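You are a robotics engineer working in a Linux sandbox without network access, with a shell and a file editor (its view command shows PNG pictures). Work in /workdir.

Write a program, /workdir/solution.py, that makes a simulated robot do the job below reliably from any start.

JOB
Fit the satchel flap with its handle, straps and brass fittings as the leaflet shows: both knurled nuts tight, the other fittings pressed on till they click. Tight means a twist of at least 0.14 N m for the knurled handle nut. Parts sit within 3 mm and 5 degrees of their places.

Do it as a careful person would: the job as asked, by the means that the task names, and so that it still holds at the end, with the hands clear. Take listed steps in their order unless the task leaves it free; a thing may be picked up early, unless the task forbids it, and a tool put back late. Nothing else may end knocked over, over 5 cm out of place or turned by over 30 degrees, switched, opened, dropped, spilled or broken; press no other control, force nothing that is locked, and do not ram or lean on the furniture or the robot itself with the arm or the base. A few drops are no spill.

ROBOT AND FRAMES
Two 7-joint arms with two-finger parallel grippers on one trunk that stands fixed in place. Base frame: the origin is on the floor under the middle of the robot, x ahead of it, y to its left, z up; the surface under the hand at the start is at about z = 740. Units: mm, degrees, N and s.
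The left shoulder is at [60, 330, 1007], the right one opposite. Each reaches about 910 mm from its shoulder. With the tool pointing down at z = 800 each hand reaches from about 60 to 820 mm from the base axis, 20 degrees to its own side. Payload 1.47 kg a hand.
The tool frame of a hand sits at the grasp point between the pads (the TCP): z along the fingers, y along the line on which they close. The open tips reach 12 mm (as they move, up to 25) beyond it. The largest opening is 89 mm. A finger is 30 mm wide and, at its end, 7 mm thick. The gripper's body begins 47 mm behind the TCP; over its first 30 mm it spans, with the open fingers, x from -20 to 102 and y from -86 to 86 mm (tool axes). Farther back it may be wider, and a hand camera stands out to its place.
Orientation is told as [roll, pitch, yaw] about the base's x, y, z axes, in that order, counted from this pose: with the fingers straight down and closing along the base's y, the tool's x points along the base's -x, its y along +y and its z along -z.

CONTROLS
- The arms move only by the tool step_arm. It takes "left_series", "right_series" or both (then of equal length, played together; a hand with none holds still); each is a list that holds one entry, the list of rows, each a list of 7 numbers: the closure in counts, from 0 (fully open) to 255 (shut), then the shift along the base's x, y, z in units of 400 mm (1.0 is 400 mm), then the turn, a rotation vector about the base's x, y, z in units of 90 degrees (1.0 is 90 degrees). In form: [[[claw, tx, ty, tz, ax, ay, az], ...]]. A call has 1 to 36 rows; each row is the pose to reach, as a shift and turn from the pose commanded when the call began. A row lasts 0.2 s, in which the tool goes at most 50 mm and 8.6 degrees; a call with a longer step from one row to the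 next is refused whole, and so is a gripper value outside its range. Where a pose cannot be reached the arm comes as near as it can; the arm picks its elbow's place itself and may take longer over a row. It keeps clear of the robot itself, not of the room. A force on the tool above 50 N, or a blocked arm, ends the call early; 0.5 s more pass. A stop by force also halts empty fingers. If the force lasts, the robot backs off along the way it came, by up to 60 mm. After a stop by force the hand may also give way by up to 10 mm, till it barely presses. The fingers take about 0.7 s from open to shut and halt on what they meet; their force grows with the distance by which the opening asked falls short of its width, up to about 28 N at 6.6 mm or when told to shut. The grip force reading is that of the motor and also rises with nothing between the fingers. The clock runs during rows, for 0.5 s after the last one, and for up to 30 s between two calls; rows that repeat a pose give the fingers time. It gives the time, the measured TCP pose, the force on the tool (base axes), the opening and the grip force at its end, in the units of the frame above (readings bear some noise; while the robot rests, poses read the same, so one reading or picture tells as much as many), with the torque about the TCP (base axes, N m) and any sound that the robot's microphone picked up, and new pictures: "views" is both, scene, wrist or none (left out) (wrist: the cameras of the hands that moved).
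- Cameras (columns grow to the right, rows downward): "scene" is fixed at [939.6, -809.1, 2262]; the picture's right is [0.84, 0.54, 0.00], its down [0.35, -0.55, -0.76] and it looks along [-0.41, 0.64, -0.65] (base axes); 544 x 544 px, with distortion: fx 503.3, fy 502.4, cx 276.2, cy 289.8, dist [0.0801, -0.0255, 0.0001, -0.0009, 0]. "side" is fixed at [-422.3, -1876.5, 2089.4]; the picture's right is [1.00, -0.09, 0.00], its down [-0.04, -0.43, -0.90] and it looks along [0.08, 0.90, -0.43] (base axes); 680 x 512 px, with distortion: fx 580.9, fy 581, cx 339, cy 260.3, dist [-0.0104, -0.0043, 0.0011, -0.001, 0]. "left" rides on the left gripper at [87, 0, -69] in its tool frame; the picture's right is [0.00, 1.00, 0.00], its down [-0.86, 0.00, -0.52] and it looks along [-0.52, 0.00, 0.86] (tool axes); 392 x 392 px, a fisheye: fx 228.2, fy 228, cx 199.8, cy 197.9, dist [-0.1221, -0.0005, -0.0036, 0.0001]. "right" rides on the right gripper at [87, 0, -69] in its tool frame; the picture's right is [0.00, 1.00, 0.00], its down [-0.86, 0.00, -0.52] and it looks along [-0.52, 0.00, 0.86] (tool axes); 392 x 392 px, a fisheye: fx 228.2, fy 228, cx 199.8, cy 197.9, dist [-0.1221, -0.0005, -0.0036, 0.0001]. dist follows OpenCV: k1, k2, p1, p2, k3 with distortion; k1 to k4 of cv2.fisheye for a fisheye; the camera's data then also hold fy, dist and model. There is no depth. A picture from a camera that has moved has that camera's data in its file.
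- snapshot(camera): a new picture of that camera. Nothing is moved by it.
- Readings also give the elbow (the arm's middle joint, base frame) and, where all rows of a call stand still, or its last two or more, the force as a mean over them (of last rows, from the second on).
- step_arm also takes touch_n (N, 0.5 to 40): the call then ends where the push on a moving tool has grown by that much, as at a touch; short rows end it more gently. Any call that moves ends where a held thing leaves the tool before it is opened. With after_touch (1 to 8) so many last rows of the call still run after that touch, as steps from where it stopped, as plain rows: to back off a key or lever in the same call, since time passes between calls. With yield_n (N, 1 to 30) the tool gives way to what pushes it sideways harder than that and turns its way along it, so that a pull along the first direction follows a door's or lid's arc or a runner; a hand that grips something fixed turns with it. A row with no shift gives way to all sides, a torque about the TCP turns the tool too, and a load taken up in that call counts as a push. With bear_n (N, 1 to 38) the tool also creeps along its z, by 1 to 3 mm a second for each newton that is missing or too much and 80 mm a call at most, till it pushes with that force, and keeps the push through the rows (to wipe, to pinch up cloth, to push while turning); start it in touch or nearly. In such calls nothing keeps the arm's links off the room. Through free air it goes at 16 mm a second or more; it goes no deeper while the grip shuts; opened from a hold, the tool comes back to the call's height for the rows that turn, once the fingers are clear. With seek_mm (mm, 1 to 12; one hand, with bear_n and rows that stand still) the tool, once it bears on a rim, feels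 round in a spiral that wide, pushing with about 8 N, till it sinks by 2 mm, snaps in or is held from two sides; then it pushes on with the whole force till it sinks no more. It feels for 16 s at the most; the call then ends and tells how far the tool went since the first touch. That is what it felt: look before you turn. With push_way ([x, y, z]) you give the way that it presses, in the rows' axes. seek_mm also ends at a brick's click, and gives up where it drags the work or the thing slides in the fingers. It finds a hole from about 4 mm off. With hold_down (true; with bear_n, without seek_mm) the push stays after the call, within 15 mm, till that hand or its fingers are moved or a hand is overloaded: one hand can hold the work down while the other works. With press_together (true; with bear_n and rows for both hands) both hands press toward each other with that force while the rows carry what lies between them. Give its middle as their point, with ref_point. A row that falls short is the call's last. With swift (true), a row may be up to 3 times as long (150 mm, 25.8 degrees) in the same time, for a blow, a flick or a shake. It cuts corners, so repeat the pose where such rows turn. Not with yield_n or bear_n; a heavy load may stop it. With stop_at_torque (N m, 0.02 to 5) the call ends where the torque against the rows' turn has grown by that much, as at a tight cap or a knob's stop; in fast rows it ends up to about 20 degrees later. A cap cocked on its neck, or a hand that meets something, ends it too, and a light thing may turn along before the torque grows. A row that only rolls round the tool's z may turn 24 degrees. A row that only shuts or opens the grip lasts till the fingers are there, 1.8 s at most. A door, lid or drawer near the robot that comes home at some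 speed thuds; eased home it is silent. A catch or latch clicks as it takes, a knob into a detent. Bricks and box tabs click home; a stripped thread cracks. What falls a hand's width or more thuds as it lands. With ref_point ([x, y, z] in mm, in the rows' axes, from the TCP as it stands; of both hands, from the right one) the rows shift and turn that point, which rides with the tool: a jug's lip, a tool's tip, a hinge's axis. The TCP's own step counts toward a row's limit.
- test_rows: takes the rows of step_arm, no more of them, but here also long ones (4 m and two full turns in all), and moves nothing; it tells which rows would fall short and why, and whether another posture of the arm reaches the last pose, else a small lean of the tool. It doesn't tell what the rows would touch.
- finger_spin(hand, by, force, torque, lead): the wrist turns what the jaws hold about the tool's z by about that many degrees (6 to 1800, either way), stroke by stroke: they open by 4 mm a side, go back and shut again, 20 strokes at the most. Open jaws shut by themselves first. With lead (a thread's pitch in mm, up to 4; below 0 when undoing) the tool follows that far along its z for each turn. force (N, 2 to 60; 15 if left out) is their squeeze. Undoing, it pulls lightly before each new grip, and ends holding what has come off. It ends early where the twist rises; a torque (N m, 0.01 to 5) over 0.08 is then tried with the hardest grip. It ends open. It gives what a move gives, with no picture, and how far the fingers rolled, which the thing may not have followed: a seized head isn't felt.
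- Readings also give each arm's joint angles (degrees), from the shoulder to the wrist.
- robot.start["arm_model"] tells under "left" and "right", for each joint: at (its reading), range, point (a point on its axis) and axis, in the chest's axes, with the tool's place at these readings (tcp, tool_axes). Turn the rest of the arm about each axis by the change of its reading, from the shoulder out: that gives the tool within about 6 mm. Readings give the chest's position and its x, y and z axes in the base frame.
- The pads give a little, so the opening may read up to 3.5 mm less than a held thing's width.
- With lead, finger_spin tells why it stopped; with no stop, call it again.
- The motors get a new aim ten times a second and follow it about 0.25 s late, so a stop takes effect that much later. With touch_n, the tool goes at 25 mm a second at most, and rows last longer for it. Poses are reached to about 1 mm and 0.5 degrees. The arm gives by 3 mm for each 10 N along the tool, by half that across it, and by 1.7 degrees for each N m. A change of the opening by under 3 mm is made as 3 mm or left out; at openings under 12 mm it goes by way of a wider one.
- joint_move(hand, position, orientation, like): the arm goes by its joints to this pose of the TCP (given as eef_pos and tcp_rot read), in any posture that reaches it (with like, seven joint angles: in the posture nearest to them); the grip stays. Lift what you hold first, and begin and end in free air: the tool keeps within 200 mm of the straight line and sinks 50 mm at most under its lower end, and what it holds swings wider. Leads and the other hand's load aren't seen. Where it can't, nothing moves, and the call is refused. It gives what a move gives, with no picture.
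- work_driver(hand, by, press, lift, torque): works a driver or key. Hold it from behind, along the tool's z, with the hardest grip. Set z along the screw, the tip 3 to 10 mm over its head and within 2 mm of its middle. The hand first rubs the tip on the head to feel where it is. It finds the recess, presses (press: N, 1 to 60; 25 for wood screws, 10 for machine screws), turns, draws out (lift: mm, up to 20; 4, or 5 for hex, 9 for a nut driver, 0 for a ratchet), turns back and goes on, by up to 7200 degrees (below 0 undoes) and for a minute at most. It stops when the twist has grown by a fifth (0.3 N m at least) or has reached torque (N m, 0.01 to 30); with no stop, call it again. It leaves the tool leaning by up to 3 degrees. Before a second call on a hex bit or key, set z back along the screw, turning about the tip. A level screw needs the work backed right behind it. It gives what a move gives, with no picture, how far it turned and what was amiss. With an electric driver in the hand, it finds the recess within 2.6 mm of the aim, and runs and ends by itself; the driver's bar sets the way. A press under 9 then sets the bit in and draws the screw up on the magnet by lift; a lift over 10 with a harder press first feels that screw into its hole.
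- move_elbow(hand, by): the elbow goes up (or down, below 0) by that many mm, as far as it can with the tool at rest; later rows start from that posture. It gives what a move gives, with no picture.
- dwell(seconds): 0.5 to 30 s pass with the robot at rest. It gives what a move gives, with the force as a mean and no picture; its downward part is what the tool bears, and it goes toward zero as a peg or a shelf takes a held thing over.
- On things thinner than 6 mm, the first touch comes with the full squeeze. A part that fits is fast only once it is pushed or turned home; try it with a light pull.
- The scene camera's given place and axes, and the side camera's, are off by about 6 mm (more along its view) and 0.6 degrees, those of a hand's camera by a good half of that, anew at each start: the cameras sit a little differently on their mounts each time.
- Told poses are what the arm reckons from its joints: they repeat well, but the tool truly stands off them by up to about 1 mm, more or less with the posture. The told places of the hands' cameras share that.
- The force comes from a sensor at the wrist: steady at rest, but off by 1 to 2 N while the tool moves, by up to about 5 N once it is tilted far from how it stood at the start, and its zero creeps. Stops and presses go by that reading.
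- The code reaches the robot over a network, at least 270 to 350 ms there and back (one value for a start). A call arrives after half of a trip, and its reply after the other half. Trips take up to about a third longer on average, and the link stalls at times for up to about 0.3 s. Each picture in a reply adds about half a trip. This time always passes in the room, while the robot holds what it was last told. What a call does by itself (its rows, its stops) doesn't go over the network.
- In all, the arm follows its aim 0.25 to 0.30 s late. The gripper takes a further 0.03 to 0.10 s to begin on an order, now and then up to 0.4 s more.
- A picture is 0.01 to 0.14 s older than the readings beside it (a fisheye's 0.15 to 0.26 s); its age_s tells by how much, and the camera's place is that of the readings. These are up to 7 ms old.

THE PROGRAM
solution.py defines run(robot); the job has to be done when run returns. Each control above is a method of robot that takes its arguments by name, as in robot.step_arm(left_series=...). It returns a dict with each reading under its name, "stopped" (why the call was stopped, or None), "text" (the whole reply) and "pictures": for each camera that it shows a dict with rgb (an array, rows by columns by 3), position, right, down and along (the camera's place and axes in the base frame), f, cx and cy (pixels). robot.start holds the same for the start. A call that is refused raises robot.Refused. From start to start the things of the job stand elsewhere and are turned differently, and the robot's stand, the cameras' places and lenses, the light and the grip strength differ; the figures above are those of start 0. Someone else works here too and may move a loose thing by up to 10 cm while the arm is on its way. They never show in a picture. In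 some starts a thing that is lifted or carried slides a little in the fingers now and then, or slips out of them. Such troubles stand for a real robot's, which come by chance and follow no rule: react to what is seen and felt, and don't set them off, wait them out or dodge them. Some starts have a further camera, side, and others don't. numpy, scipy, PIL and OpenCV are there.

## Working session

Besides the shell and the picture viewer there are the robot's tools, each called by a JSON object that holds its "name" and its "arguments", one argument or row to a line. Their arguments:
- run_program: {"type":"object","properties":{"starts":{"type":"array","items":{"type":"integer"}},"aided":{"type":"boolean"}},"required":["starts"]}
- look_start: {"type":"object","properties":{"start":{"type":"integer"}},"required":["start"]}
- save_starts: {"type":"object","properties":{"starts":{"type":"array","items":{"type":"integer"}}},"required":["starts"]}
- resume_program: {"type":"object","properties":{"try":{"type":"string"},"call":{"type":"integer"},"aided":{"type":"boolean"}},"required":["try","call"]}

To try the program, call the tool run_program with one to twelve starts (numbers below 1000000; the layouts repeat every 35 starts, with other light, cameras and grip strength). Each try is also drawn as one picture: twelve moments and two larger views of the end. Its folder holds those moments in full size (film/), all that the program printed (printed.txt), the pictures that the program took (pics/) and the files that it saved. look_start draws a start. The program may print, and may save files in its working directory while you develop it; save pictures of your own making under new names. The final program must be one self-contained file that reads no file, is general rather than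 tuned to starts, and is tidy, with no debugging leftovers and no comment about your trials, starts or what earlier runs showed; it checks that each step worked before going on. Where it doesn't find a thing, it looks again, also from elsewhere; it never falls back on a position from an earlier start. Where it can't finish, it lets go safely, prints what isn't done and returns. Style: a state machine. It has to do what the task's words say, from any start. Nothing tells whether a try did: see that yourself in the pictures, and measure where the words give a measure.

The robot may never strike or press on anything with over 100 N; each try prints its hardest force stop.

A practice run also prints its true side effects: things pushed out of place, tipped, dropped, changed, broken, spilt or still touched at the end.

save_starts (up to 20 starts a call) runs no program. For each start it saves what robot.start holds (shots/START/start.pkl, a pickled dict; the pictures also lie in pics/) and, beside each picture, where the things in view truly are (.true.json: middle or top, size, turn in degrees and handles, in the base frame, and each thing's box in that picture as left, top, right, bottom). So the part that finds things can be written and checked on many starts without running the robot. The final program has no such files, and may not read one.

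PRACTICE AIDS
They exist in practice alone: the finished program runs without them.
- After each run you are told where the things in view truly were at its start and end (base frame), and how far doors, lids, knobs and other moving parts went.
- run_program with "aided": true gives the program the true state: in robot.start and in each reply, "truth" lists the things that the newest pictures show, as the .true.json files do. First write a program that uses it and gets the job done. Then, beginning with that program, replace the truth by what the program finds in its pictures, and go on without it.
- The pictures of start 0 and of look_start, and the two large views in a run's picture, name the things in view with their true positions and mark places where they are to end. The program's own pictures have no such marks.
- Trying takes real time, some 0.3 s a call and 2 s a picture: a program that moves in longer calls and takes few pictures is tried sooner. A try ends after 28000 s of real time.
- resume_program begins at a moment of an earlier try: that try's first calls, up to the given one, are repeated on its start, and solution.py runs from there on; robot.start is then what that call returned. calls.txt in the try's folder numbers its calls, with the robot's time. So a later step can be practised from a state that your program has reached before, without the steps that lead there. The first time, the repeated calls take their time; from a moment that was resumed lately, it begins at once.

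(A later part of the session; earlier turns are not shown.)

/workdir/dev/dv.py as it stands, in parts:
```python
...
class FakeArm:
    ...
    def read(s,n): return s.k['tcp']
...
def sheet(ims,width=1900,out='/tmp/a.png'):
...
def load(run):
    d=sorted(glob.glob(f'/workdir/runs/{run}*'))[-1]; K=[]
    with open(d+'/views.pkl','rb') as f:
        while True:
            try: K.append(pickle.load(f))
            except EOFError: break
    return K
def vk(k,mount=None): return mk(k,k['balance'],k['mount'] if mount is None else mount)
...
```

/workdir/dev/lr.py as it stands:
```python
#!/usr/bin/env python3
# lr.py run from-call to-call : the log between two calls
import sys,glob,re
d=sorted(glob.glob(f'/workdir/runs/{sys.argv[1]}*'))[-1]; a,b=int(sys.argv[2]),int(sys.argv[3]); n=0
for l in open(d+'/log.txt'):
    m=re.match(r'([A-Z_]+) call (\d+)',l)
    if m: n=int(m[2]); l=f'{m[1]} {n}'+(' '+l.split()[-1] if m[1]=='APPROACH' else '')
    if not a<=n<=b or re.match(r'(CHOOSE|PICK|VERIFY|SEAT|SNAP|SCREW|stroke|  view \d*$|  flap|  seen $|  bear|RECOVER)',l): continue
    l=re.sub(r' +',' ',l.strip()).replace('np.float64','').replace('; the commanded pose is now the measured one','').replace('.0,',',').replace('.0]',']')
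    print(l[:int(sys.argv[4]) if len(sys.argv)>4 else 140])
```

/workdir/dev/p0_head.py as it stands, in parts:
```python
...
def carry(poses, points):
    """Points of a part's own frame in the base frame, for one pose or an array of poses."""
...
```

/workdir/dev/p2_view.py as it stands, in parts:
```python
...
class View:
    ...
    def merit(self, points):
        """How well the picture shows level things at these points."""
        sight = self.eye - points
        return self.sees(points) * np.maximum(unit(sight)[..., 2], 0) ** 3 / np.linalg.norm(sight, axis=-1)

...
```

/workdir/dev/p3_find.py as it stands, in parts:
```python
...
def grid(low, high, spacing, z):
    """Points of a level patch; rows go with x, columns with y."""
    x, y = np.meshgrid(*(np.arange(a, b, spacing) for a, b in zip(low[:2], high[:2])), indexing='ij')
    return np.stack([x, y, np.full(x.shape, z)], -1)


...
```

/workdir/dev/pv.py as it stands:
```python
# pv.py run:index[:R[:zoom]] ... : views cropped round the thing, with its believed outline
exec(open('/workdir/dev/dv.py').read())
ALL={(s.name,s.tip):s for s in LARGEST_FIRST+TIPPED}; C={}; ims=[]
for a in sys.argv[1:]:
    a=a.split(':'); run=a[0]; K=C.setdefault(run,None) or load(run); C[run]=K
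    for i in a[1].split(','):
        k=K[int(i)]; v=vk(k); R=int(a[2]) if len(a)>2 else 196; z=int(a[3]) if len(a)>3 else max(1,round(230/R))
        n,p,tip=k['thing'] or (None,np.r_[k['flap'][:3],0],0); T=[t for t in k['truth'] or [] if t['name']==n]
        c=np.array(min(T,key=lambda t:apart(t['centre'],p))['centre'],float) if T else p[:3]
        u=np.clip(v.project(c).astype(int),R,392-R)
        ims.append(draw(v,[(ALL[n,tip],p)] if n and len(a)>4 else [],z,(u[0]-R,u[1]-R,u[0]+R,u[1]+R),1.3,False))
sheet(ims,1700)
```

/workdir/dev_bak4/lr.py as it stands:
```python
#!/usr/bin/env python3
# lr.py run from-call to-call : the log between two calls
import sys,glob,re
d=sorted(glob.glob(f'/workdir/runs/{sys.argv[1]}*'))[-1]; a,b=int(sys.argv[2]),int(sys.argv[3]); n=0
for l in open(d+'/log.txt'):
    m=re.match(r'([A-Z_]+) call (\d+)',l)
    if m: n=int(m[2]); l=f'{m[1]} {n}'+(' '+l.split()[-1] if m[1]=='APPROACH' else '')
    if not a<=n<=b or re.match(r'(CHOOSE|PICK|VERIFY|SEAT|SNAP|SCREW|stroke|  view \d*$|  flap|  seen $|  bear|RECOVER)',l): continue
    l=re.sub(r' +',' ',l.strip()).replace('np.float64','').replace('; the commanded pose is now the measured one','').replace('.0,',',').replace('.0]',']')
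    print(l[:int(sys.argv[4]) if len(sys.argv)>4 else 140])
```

View /tmp/a.png

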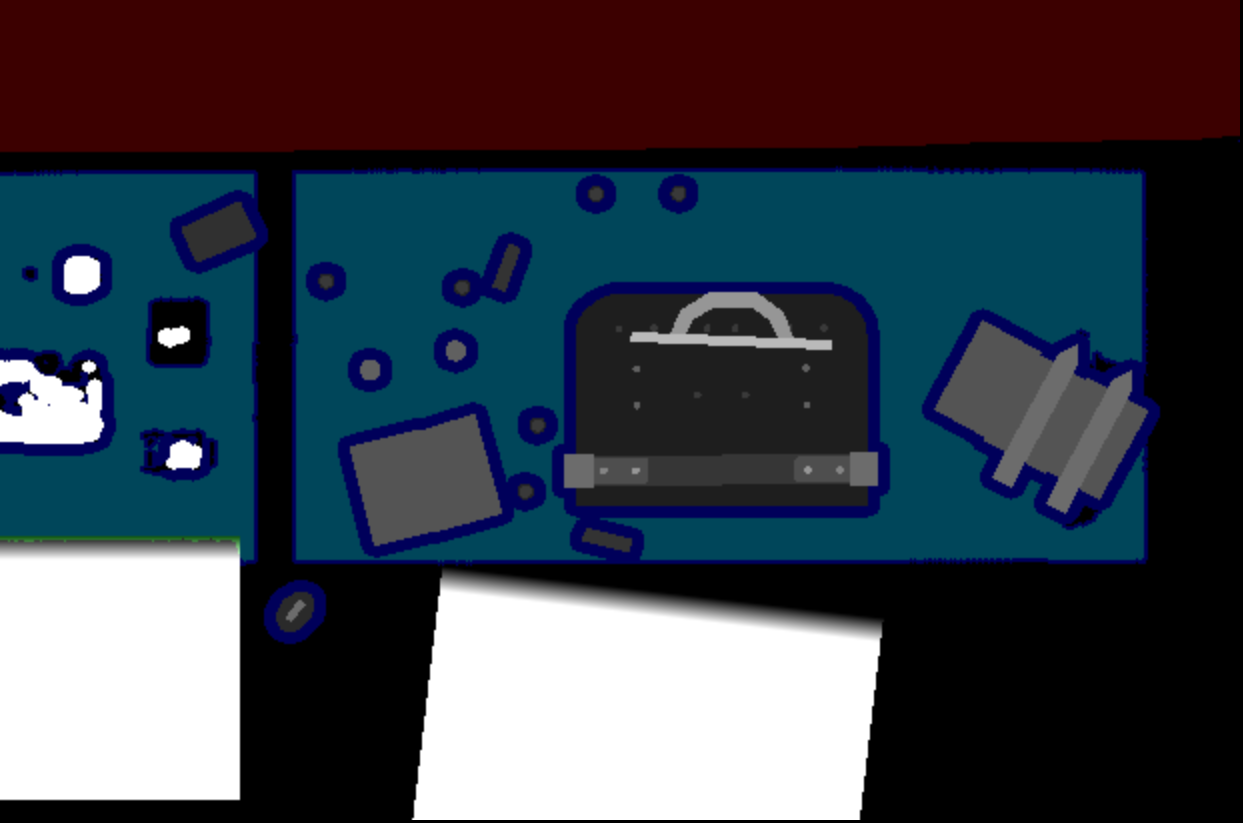

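```bash
cd /workdir; python3 dev/lr.py 036_start14 75 135 150 | grep -v -E '^(SEARCH|APPROACH|CALIB|LIST|SURV|mount)' | head -32; echo; python3 dev/lr.py 036_start16 15 175 150 | grep -v -E '^(SEARCH|APPROACH|CALIB|LIST|SURV|mount)' | head -50
```

```text
view 26 true [-1.9 0.2] z 754.0 754.0 yaw 0.0 -0.5 tilt 0
move 12 left 0.0 10.0 0.0 0.0 [725. 360. 749. 454.] [696.8 -46.9 754. 360.6] J [32. 54. 1.]
grip 23.9 [ 0.3 0.4 0.3 -0. 0.1 -0.1]
DROP ring tab 82 [ 130. 5. 24. -240.]
view 27 true [ -5.9 -52.3] z 740.0 764.0 yaw 17.0 34.1 tilt 0
seen [(0, [671, 59, 740, 17], (0.55)), (0, [673, 62, 754, 18], (0.53))]
view 28 true [-1.6 -3. ] z 740.0 754.0 yaw 17.0 17.6 tilt 0
seen [(0, [680, 62, 754, 17], (0.46)), (0, [671, 59, 740, 17], (0.56)), (0, [680, 62, 754, 17], (0.46))]
view 29 true [-0.4 0.1] z 740.0 740.0 yaw 17.0 17.4 tilt 0
seen [(0, [671, 59, 740, 18], (0.54)), (0, [671, 59, 740, 18], (0.54)), (0, [679, 61, 754, 17], (0.42))]
move 143 left 0.0 0.0 0.0 0.0 ferry0 tip0 [562. 27. 740. 340.] [671.1 59.3 740. 17.6] J [26. 45. -2.]
grip 0.0 [ 0.1 -0.1 -0.2 0.3 -0.2 -0. ]
TROUBLE Trouble('the fingers did not close on the ring tab')
view 30 true [-0.1 -0.3] z 740.0 740.0 yaw 17.0 17.6 tilt 0
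seen [(0, [672, 60, 740, 17], (0.54)), (0, [672, 60, 740, 17], (0.54)), (0, [673, 60, 754, 18], (0.51))]
view 31 true [-1.6 -0.7] z 740.0 754.0 yaw 17.0 17.6 tilt 0
seen [(0, [679, 61, 754, 17], (0.45)), (0, [671, 59, 740, 18], (0.56)), (0, [679, 61, 754, 17], (0.45))]
view 32 true [ 0.2 -0.3] z 740.0 740.0 yaw 17.0 17.7 tilt 0
seen [(0, [671, 59, 740, 17], (0.56)), (0, [671, 59, 740, 17], (0.56)), (0, [678, 61, 754, 17], (0.42))]
move 143 left 0.0 0.0 0.0 0.0 ferry0 tip0 [562. 41. 740. 20.] [670.9 59. 740. 17.3] J [26. 45. -2.]
grip 0.0 [-0.1 -0. 0.1 -0.1 0.1 0.3]
TROUBLE Trouble('the fingers did not close on the ring tab')
view 33 true [0.1 0. ] z 740.0 740.0 yaw 17.0 17.3 tilt 0
seen [(0, [672, 60, 740, 18], (0.54)), (0, [672, 60, 740, 17], (0.54)), (0, [672, 60, 754, 18], (0.52))]
view 34 true [-1.3 -0.7] z 740.0 754.0 yaw 17.0 17.6 tilt 0
seen [(0, [679, 62, 754, 17], (0.42)), (0, [671, 59, 740, 17], (0.56)), (0, [679, 62, 754, 17], (0.42))]
view 35 true [-0. -0.1] z 740.0 740.0 yaw 17.0 17.2 tilt 0
seen [(0, [671, 59, 740, 18], (0.55)), (0, [671, 59, 740, 18], (0.55)), (0, [679, 62, 754, 17], (0.42))]
move 141 left 0.0 0.0 0.0 0.0 ferry0 tip0 [534. 69. 740. 320.] [670.9 59.5 740. 17.7] J [26. 45. -2.]
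grip 0.0 [ 0.2 0.1 -0.5 0.1 -0. -0.1]
TROUBLE Trouble('the fingers did not close on the ring tab')
parts handle(449,310,740):0.48 strap(626,578,754):0.47 strap(623,517,754):0.37 tab(672,59,754):0.40 frame(537,-53,740):0.61 lock(442,-105,740):0.58 ke

parts bar(648,500,754):0.31 handle(486,328,740):0.45 strap(636,560,754):0.47 strap(623,618,754):0.45 tab(747,22,754):0.46 tab(742,83,754):0.46 frame(5
view 14 true [ 0.2 -0.4] z 754.0 754.0 yaw 12.0 12.0 tilt 0
seen [(0, [648, 500, 754, 12], (0.33)), (0, [749, 521, 754, 12], (0.22))]
move 1 left 0.0 0.0 0.0 0.0 [740. 280. 745. 444.] [648. 499.6 754. 12. ] J [ 5. 38. -27.]
grip 28.1 [-0.3 -0.8 -0.6 0.2 -0.3 -0.1]
DROP handle bar 28 [ 0. 70. 32. -180.]
view 15 true [-16.6 2.7] z 745.0 772.3 yaw 85.0 84.4 tilt 0
verify handle bar [1.2 1.1 0. 0.1] 0.23
TROUBLE Trouble('the handle bar does not sit at its place')
view 16 true [-16.6 2.7] z 745.0 772.3 yaw 85.0 84.4 tilt 0
view 17 true [1. 0.5] z 745.0 747.0 yaw 85.0 84.4 tilt 0
TROUBLE Trouble('the handle bar is not where it was')
view 18 true [1. 0.5] z 745.0 747.0 yaw 85.0 84.4 tilt 0
seen [(0, [722, 281, 747, 84], (0.3)), (0, [722, 281, 747, 84], (0.3))]
view 19 true [1.1 1. ] z 745.0 747.0 yaw 85.0 84.4 tilt 0
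TROUBLE Trouble('the handle bar is not where it was')
parts bar(708,520,754):0.15 handle(486,327,740):0.46 strap(623,617,754):0.41 strap(636,558,754):0.41 tab(747,22,754):0.47 tab(742,82,754):0.43 frame(5
TROUBLE Trouble('the handle bar is not where it was')
TROUBLE Trouble('the handle bar is not where it was')
parts bar(722,281,747):0.28 handle(485,327,740):0.47 strap(623,618,754):0.46 strap(636,559,754):0.45 tab(747,22,754):0.47 tab(742,82,754):0.47 frame(5
view 56 true [0.7 0.8] z 745.0 747.0 yaw 85.0 84.6 tilt 0
move 18 left 180.0 0.0 0.0 0.0 ferry0 tip0 [648. 500. 754. 192.] [722.3 280.2 747. 84.5] J [ 7. 47. -4.]
grip 28.1 [-0.2 0.5 0.1 0.1 -0.2 -0.1]
SET_DOWN 116
down [647.5 499.9 779.1 11.8 -0.1 -0.2] [0. 0.4 0.8] 28.1
view 57 true [-0.8 0.6] z 754.0 754.0 yaw -168.0 -168.0 tilt 0
move 18 left 180.0 0.0 0.0 0.0 [740. 280. 745. 264.] [647.3 500.6 754. 191.8] J [ 5. 38. -27.]
grip 28.1 [ 0.1 0.3 -0.1 -0. -0.1 -0.2]
ALIGN 126
view 58 true [0.3 0.9] z 771.0 772.0 yaw -95.0 -95.5 tilt 0
held handle bar [0.1 0.1 0. 0.03] 0.42
lower [ 0.4 0.3 0.1 0.1 -0. 0.1] [-0.6 0.6 2.6]
view 59 true [0.6 1. ] z 745.0 745.1 yaw -95.0 -95.5 tilt 0
verify handle bar [0.4 0.1 0. 0.1] 0.39
view 60 true [ 0.1 -0.1] z 754.0 754.0 yaw 5.0 4.8 tilt 0
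seen [(0, [741, 81, 754, 5], (0.48)), (0, [735, 82, 740, 5], (0.35)), (0, [741, 82, 754, 5], (0.48))]
move 6 left 0.0 5.0 0.0 0.0 [729. 165. 749. 264.] [740.9 81.5 754. 5.3] J [ 33. 56. -22.]
grip 23.9 [-0.3 0.4 -0.1 0.2 0.1 -0.1]
DROP ring tab 141 [ 162. 61. 19. -308.]
view 61 true [ 7.4 -6.6] z 744.0 759.4 yaw -32.0 -43.6 tilt 15
seen [(0, [702, 126, 759, 143], (0.35)), (0, [723, 112, 740, 328], (0.52)), (0, [723, 111, 754, 328], (0.53))]
view 62 true [-0.2 1.8] z 744.0 754.0 yaw -32.0 -31.6 tilt 15
seen [(0, [725, 111, 754, -32], (0.5)), (0, [717, 116, 740, 329], (0.52)), (0, [725, 111, 754, 328], (0.5)), (0, [698, 127, 747, 149], (0.39))]
move 8 left 0.0 0.0 15.0 0.0 ferry0 tip0 [648. -16. 740. 300.] [724.6 110.6 754. -31.6] J [ 25. 58. -14.]
grip 8.8 [ 0.3 -0.2 1. -0.3 0. 0.1]
SET_DOWN 150
SET_DOWN 152
down [719.6 97.9 778.8 -31.7 -0. 50. ] [-0.1 0.6 0.6] 8.8
view 63 true [7.4 6.4] z 740.0 754.0 yaw -9.0 -31.6 tilt 0
seen [(0, [732, 117, 740, 350], (0.54)), (0, [732, 116, 754, 350], (0.51))]
```

```bash
cd /workdir; cat > /tmp/r1.py <<'E'
exec(open('/workdir/dev/dv.py').read())
seen={}
for f in sorted(glob.glob('/workdir/shots/*/pics/*.true.json')+glob.glob('/workdir/shots/*/*.true.json'))[:60]:
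    T=json.load(open(f)); T=T if isinstance(T,list) else T.get('things',T)
    for t in T:
        if 'rest' in t['name']: seen.setdefault((t['name'],tuple(t['size'])),t)
print(seen)
ims=[]
for run,ids in (('036_start14',(3,4,5,29)),('036_start16',(1,2,3,4,5,61,63))):
    K=load(run); V=[vk(K[i],K[-1]['mount']) for i in ids]
    T={}
    for k in K[:14]:
        for t in k['truth']:
            if t['name'] in('tab rest','strap rest'): T.setdefault(t['name'],t)
    for n,t in T.items():
        pose=np.r_[t['centre'][:2],754,t['yaw']]; P=carry(pose,grid((-120,-100),(120,100),0.5,0))
        v=max(V,key=lambda v:v.merit(pose[:3])); im=np.clip(v.at(v.rgb,P)*1.2,0,255).astype(np.uint8)
        im[::40,::4]=(0,255,255); im[::4,::40]=(0,255,255); ims.append(im); print(run,t)
sheet(ims,1700)
E
python3 /tmp/r1.py; cp /tmp/a.png /tmp/b.png; python3 dev/pv.py 036_start14:29:150:2 036_start16:61,63,15,17,18:150:2
```

```text
{}
036_start16 {'name': 'tab rest', 'centre': [743.0, 52.0, 747.0], 'size': [100.0, 48.0, 14.0], 'yaw': -85.0, 'tilt': 0, 'foot_top_z': [740.0, 754.0]}
036_start16 {'name': 'strap rest', 'centre': [636.0, 559.0, 747.0], 'size': [170.0, 98.0, 14.0], 'yaw': -78.0, 'tilt': 0, 'foot_top_z': [740.0, 754.0]}
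```

View /tmp/b.png

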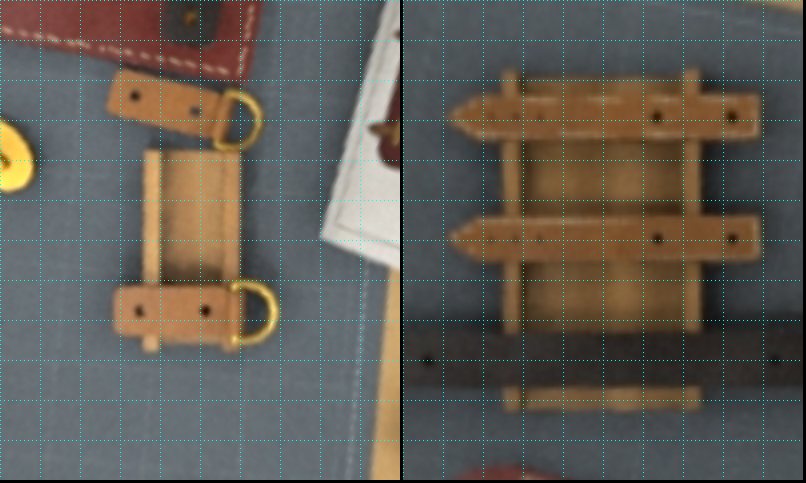

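View /tmp/a.png

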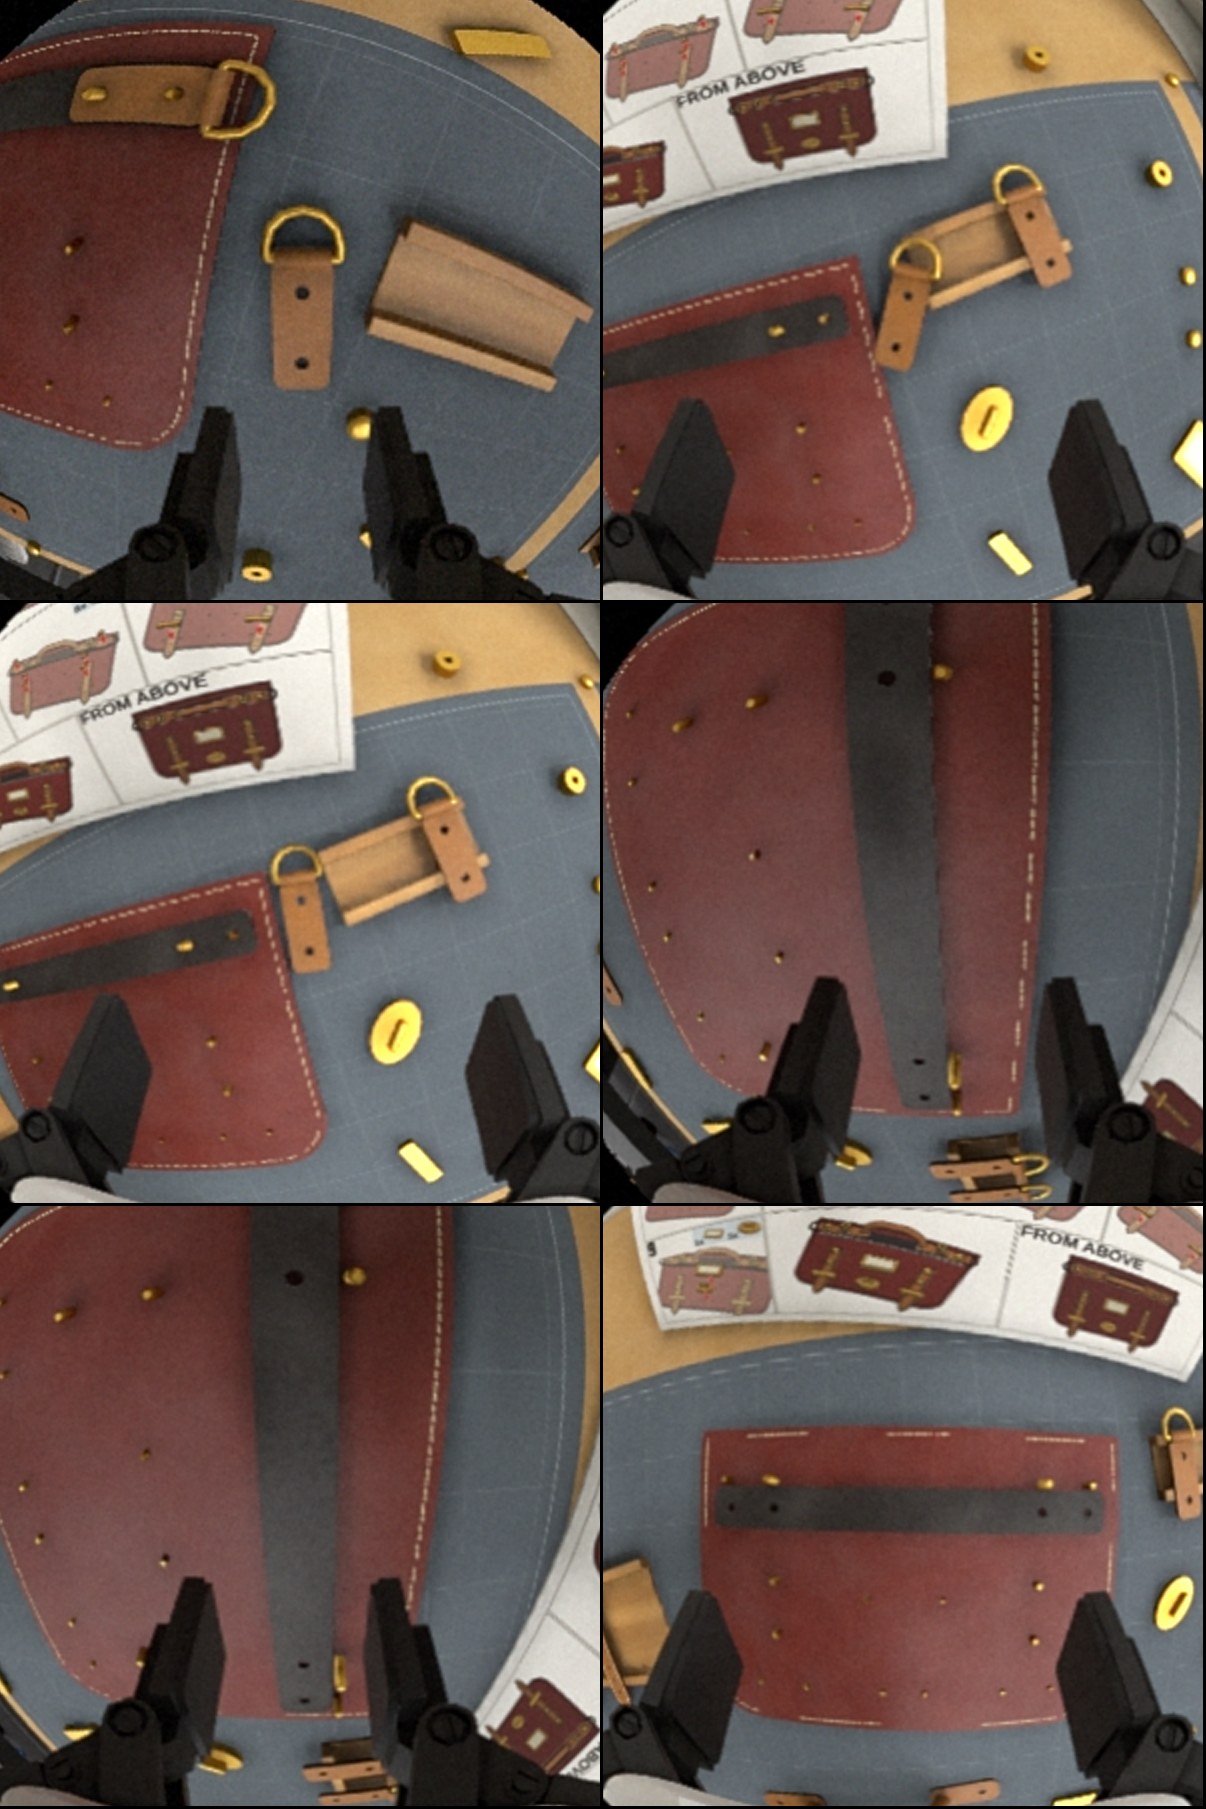

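```bash
cd /workdir/dev && wc -l p[0-9]_*.py && cat p0_head.py p1_shapes.py
```

```text
  109 p0_head.py
  194 p1_shapes.py
  126 p2_view.py
  211 p3_find.py
  210 p5_arm.py
  176 p6_bench.py
  233 p7_plan.py
  471 p8_job.py
 1730 total
"""Fits the satchel flap with its handle, straps and brass fittings, in the leaflet's order.

Lengths are in mm and angles in degrees. A pose is (x, y, z, yaw) of a part's underside middle.
A stance is (x, y, z, facing, pitch, roll) of a tool: its camera stands out toward facing, pitch
leans the fingers that way, about the line on which they close, and roll leans them to the left of it.
"""
import copy
import enum
import functools
import itertools
import re
from collections import namedtuple

import cv2
import numpy as np
from scipy.ndimage import maximum_filter1d, median_filter
from scipy.optimize import least_squares
from scipy.spatial import ConvexHull
from scipy.spatial.transform import Rotation

UP = np.array([0.0, 0.0, 1.0])
TABLE = 740.0
NEVER = 1e6     # the cost of what cannot be done
CAMERA_IN_TOOL = np.array([86.8, 0.0, -69.5])


class Trouble(Exception):
    """A step did not go as it was meant to."""


def unit(v):
    v = np.asarray(v, float)
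    return v / (np.linalg.norm(v, axis=-1, keepdims=True) + 1e-12)


def wrap(angle, period=360.0):
    return (angle + period / 2) % period - period / 2


def heading(yaw):
    yaw = np.radians(yaw)
    return np.stack([np.cos(yaw), np.sin(yaw), 0 * yaw], -1)


def bearing(v):
    return np.degrees(np.arctan2(v[..., 1], v[..., 0]))


def apart(a, b):
    """Distance in the table's plane."""
    return np.linalg.norm(np.asarray(a, float)[..., :2] - np.asarray(b, float)[..., :2], axis=-1)


def turn(rotvec):
    return Rotation.from_rotvec(rotvec, degrees=True).as_matrix()


def rotvec_of(matrix):
    return Rotation.from_matrix(matrix).as_rotvec(degrees=True)


def carry(poses, points):
    """Points of a part's own frame in the base frame, for one pose or an array of poses."""
    poses, points = np.asarray(poses, float), np.asarray(points, float)
    poses = poses.reshape(poses.shape[:-1] + (1,) * (points.ndim - 1) + (4,))
    c, s = np.cos(np.radians(poses[..., 3])), np.sin(np.radians(poses[..., 3]))
    x, y, z = points[..., 0], points[..., 1], points[..., 2]
    return np.stack([poses[..., 0] + c * x - s * y, poses[..., 1] + s * x + c * y, poses[..., 2] + z], -1)


def local(pose, points):
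    """Points of the base frame in a part's own frame."""
    pose = np.asarray(pose, float)
    offset, way = np.asarray(points, float) - pose[..., :3], heading(pose[..., 3])
    return np.stack([(offset * way).sum(-1), (offset * np.cross(UP, way)).sum(-1), offset[..., 2]], -1)


def compose(pose, inner):
    return np.append(carry(pose, inner[:3]), pose[3] + inner[3])


def relative(pose, outer):
    return np.append(local(pose[:4], outer[:3]), outer[3] - pose[3])


def tool_axes(stances):
    """The tool's x, y and z axes, as columns."""
    stances = np.asarray(stances, float)
    ahead, pitch, roll = heading(stances[..., 3]), np.radians(stances[..., 4:5]), np.radians(stances[..., 5:6])
    up = UP * np.cos(roll) + np.cross(ahead, UP) * np.sin(roll)
    x, z = ahead * np.cos(pitch) + up * np.sin(pitch), ahead * np.sin(pitch) - up * np.cos(pitch)
    return np.stack([x, np.cross(z, x), z], -1)


def stance_for(point, in_tool, *angles):
    """The stances that bring a point of the tool to points of the room."""
    stances = np.stack(np.broadcast_arrays(*np.moveaxis(point, -1, 0)[:3], *angles), -1).astype(float)
    stances[..., :3] -= tool_axes(stances) @ in_tool
    return stances


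def drawn_back(stances, by):
    stances = np.array(stances, float)
    stances[..., :3] -= by * tool_axes(stances)[..., 2]
    return stances


def raised(stance, by):
    return stance + np.asarray(by)[..., None] * (np.arange(np.shape(stance)[-1]) == 2)


# ---------------------------------------------------------------- the things of the job

def oval(a, b, x=0.0, y=0.0):
    t = np.linspace(0, 2 * np.pi, 48, endpoint=False)
    return np.stack([x + a * np.cos(t), y + b * np.sin(t)], 1)


def slab(x0, x1, half, radii=0.5):
    """Outline of a rectangle with rounded corners, anticlockwise from its +x, +y corner."""
    corners = zip((x1, x0, x0, x1), (half, half, -half, -half), np.broadcast_to(radii, 4))
    points = []
    for k, (x, y, r) in enumerate(corners):
        t = np.radians(np.linspace(0, 90, 13) + 90 * k)
        centre = np.array([x - r * (1 if k in (0, 3) else -1), y - r * np.sign(y)])
        points.append(centre + r * np.stack([np.cos(t), np.sin(t)], 1))
    return np.vstack(points)


def level(outline, z=0.0):
    return np.column_stack([outline, np.full(len(outline), z)])


def along_outline(outline, spacing):
    """Evenly spread points of a closed outline, with their tangents."""
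    ring = np.vstack([outline, outline[:1]])
    length = np.r_[0, np.cumsum(np.linalg.norm(np.diff(ring, axis=0), axis=1))]
    at = np.linspace(0, length[-1], max(12, int(length[-1] / spacing)), endpoint=False)

    def point(s):
        s = s % length[-1]
        return np.stack([np.interp(s, length, ring[:, 0]), np.interp(s, length, ring[:, 1]), 0 * s], 1)
    return point(at), unit(point(at + 0.3) - point(at - 0.3))


def probes_across(outline, low, high, spacing, gap):
    """Pairs of points on either side of a prism's outline: on its top, beside its top, beside its foot."""
    points, tangents = along_outline(outline, spacing)
    out = np.cross(tangents, UP) * gap
    return np.stack([points - out + high * UP, points + out + high * UP, points + out + low * UP], 1)


class Shape:
    """A kind of thing. Its prisms (outline, low, high) and marks (outline, height) give the edges
    that are looked for, its bulk (outline, high) what else stands in the way, its probes where its
    colour ends, its lumps (convex bodies) its silhouette, and sure the score from which a match counts.
    Each of its sockets is a blind hole's middle followed by points round it.
    It looks the same again after a turn by period; 0 stands for round. The fingertips take it at
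    the pose grip, where it is width wide, or if need be up to span farther along."""

    def __init__(self, name, colour, prisms, marks=(), bulk=(), probes=(), lumps=(), sockets=(), dome=None, period=360,
                 grain=2.0, hollow=0.0, sure=0.3, grip=(0, 0, 0, 0), width=0.0, span=10.0, upright=None, tip=0):
        self.name, self.colour, self.lumps, self.sockets, self.dome = name, colour, lumps, sockets, dome
        self.period, self.grain, self.hollow, self.sure = period, grain, hollow, sure
        self.grip, self.width, self.span = np.array(grip, float), width, span
        self.upright, self.tip = upright or self, tip
        self.sides = np.arange(0, 360, 180 if period else 15.0)
        self.bulk = [(outline, high) for outline, _, high in prisms] + list(bulk)
        self.corners = np.vstack([outline for outline, _ in self.bulk])
        self.height = max(high for _, high in self.bulk)
        self.radius = np.linalg.norm(self.corners, axis=1).max()
        spacing = np.clip(self.radius / 25, 1, 3)
        self.rims = [(*along_outline(outline, spacing), low, high) for outline, low, high in prisms]
        self.marks = [(*along_outline(outline, 0.8), z) for outline, z in marks]
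        self.probes = np.vstack(probes or [probes_across(*prism, 4 * spacing, 1.5 * grain - 0.5) for prism in prisms])

    def edges(self, eye):
        """Points and tangents of the edges seen from eye, all in the thing's own frame."""
        points, tangents = [], []
        for p, t, low, high in self.rims:
            facing = (np.cross(t, UP) * unit(eye - p)).sum(1)
            top, foot = facing > (-0.1 if self.dome else -1), facing > 0.15
            points += [p[top] + high * UP, p[foot] + low * UP]
            tangents += [t[top], t[foot]]
        for p, t, z in self.marks:
            points.append(p + z * UP)
            tangents.append(t)
        if self.dome:
            radius, base, rise = self.dome
            size = np.array([radius, radius, rise])
            sight = unit((eye - base * UP) / size)
            side = unit(np.cross(sight, UP + 1e-3))
            t = np.linspace(0.15, np.pi - 0.15, 16)[:, None]
            back = np.cross(side, sight)
            points.append(base * UP + size * (side * np.cos(t) + back * np.sin(t)))
            tangents.append(unit(size * (back * np.cos(t) - side * np.sin(t))))
        return np.vstack(points), np.vstack(tangents)

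    def covers(self, pose, points, margin=0.0):
        """Whether the points lie within the box around the thing, seen from above."""
        inner = local(pose, np.asarray(points)[..., :3])[..., :2]
        return ((inner > self.corners.min(0) - margin) & (inner < self.corners.max(0) + margin)).all(-1)


def lump(*layers):
    return np.vstack([level(outline, z) for outline, *heights in layers for z in heights])


def socket(x):
    return level(np.vstack([(x, 0), oval(4.3, 4.3, x)[::6]]))


def tipped(upright, tip, **traits):
    """A part that has tipped about its x: by 90, so that its top points to +y, or by 180."""
    lumps = [points @ turn((tip, 0, 0)) for points in upright.lumps]
    solid = np.vstack(lumps)
    origin = np.r_[(solid.min(0) + solid.max(0))[:2] / 2, solid[:, 2].min()]
    outline = (solid - origin)[ConvexHull(solid[:, :2]).vertices, :2]
    return Shape(upright.name, upright.colour, [(outline, 0, np.ptp(solid[:, 2]))],
                 lumps=[points - origin for points in lumps], upright=upright, tip=tip,
                 sockets=[points @ turn((tip, 0, 0)) - origin for points in upright.sockets], **traits)


def holes(places, z):
    return [(oval(2.9, 2.9, x), z) for x in places]


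def pegs(places, high):
    return [(oval(2.5, 2.5, side * x, y), high) for x, y in places for side in (-1, 1)]


def on_leaflet(across, up):
    """Points of a leaflet's leaning face, from the middle of its foot; its x leads away from the reader."""
    across, up = np.broadcast_arrays(across, up)
    return np.stack([up * np.cos(np.radians(LEAFLET_SLOPE)), across, up * np.sin(np.radians(LEAFLET_SLOPE))], -1)


def leaflet_probes():
    across, up, half = np.linspace(-195, 195, 14), np.linspace(40, 220, 8), LEAFLET_SIZE[0] / 2
    pairs = [(on_leaflet(across, 6.0), on_leaflet(across, 0.0) - (7, 0, 0))]
    pairs += [(on_leaflet(side * (half - 5), up), on_leaflet(side * (half + 7), up)) for side in (-1, 1)]
    return [np.stack([inner, outer, outer], 1) for inner, outer in pairs]


LEAFLET_SIZE, LEAFLET_SLOPE = (420, 304), 60
LEAFLET = Shape('leaflet', 'white', [], bulk=[(slab(0, 240, 210), 265)], probes=leaflet_probes(), grain=6, hollow=20)
RACK = Shape('rack', 'wood', [(slab(-50, 50, 34), 0, 14)])
FLAP = Shape('satchel flap', 'red', [(slab(-145, 145, 105, (1, 1, 41, 41)), 0, 5)],
             bulk=pegs([(86, 70)], 25) + pegs([(118, 70)], 22) + pegs([(85, 5), (85, -32)], 16)
             + pegs([(67.5, -72), (102.5, -72), (14, -72), (24, -5)], 9.5),
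             grain=8, sure=0.24, grip=(0, -5, 5.8, 90), width=52)
STITCHES, STITCH_HEIGHT = along_outline(slab(-140, 140, 100, (0.5, 0.5, 36, 36)), 4), 5.8
BAR = Shape('handle bar', 'dark', [(slab(-131, 131, 14, 6), 0, 4)], holes((-118, -86, 86, 118), 4),
            period=180, grain=3, sure=0.21, grip=(0, 0, 0.5, 0), width=28, span=90)
STRAP = Shape('pointed strap', 'tan', [(np.array([[78, 11], [-61, 11], [-78, 0], [-61, -11], [78, -11.0]]), 0, 4)],
              holes((27, 64), 4), grain=3, sure=0.28, grip=(12, 0, 0.5, 0), width=22, span=54)
TAB = Shape('ring tab', 'tan', [(slab(-41, 22, 12, (0.5, 4, 4, 0.5)), 0, 4)], holes((-29, 3), 4),
            bulk=[(slab(14, 41, 16), 9)], grain=3, sure=0.28, grip=(-13, 0, 0.5, 0), width=24, span=21)
HANDLE = Shape('rolled handle', 'tan', [(slab(45, 100, 12, 8), 0, 4), (slab(-100, -45, 12, 8), 0, 4)],
               holes((-86, 86), 4), bulk=[(slab(-58, 58, 7), 22), (slab(-50, 50, 7), 38), (slab(-38, 38, 7), 51)],
               period=180, grain=3, hollow=45, sure=0.28, grip=(0, 0, 34, 0), width=14)
NUT = Shape('knurled handle nut', 'brass', [(oval(9.3, 9.3), 0, 16)], holes((0,), 16),
            lumps=[lump((oval(9.3, 9.3), 0, 16))], period=0, hollow=6, sure=0.36, grip=(0, 0, 4, 0), width=18.6)
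CAP = Shape('rivet cap', 'brass', [(oval(7, 7), 0, 6)], bulk=[(oval(5, 5), 9.5)], dome=(7, 6, 3.5),
            lumps=[lump(*((oval(r, r), z) for r, z in ((6.6, 0), (7.1, 7), (6.2, 8.3), (4.2, 9.2), (1, 9.7))))],
            sockets=[socket(0)], period=0, sure=0.3, grip=(0, 0, 1.5, 0), width=14)
KEEPER = Shape('strap keeper', 'brass', [(slab(-23, 23, 6, 1.5), 0, 8.5)],
               lumps=[lump((slab(x0, x1, 6), z, 8.5)) for x0, x1, z in ((-23, -12, 0), (-23, 23, 4.7), (12, 23, 0))],
               sockets=[socket(-17.5), socket(17.5)], period=180, sure=0.31, grip=(0, 0, 4.6, 0), width=12, span=24)
FRAME = Shape('name card frame', 'card', [(slab(-32, 32, 19, 3), 0, 8)], [(slab(-26, 26, 13), 8)],
              probes=[probes_across(slab(-26, 26, 13), 8, 8, 5, 3)],
              period=180, sure=0.35, grip=(0, 0, 2, 0), width=38, span=30)
LOCK = Shape('oval turn lock', 'brass', [(oval(22, 15), 0, 7)], bulk=[(slab(-11, 11, 3), 18)],
             period=180, sure=0.34, grip=(0, 0, 2, 0), width=30)
ARCH = np.array([[-61, -19], [-47, -19], [-39, -2], [-20, 11], [20, 11], [39, -2], [47, -19], [61, -19],
                 [51, 6], [24, 25], [-24, 25], [-51, 6.0]])
TIPPED = (tipped(NUT, 90, period=180, grip=(0, 0, 3, 90), width=18.6),
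          tipped(CAP, 90, grip=(0, -1.5, 1.5, 90), width=14),
          tipped(CAP, 180, period=0, grip=(0, 0, 2, 0), width=14),
          tipped(KEEPER, 90, grip=(0, 0, 1.5, 90), width=46),
          tipped(KEEPER, 180, period=180, grip=(0, 0, 1.5, 90), width=46),
          Shape(HANDLE.name, 'tan', [(ARCH, 8, 8)], bulk=[(slab(-100, 100, 4) - (0, 23), 24), (ARCH, 18)],
                grain=3, hollow=20, sure=0.28, grip=(0, 18, 2, 0), width=14, upright=HANDLE, tip=90))
LARGEST_FIRST = (BAR, HANDLE, STRAP, TAB, FRAME, LOCK, KEEPER, NUT, CAP)


def postures(shape):
    """The ways in which a part may lie."""
    return [shape.upright] + [other for other in TIPPED if other.upright is shape.upright]


LEATHER, RACKED = (BAR, TAB, HANDLE, STRAP), (BAR, TAB, STRAP)

# The leaflet's steps: a part, its pose on the flap, and the gap below which it has gone onto its posts.
Place = namedtuple('Place', 'shape pose entry')
PLACES = ([Place(BAR, (0, 70, 5, 0), 13), Place(TAB, (115, 70, 9, 0), 9.5), Place(TAB, (-115, 70, 9, 180), 9.5),
           Place(HANDLE, (0, 70, 13, 0), 8)]
          + [Place(NUT, (x, 70, 17, 0), 7.5) for x in (86, -86)]
          + [Place(STRAP, (x, -59, 5, 90), 7) for x in (85, -85)]
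          + [Place(CAP, (x, 70, 13, 0), 5.5) for x in (118, -118)]
          + [Place(CAP, (x, y, 9, 0), 5.5) for x in (85, -85) for y in (5, -32)]
          + [Place(KEEPER, (x, -72, 5, 0), 2.5) for x in (85, -85)]
          + [Place(FRAME, (0, -5, 5, 0), 2.5), Place(LOCK, (0, -72, 5, 0), 2.5)])
```

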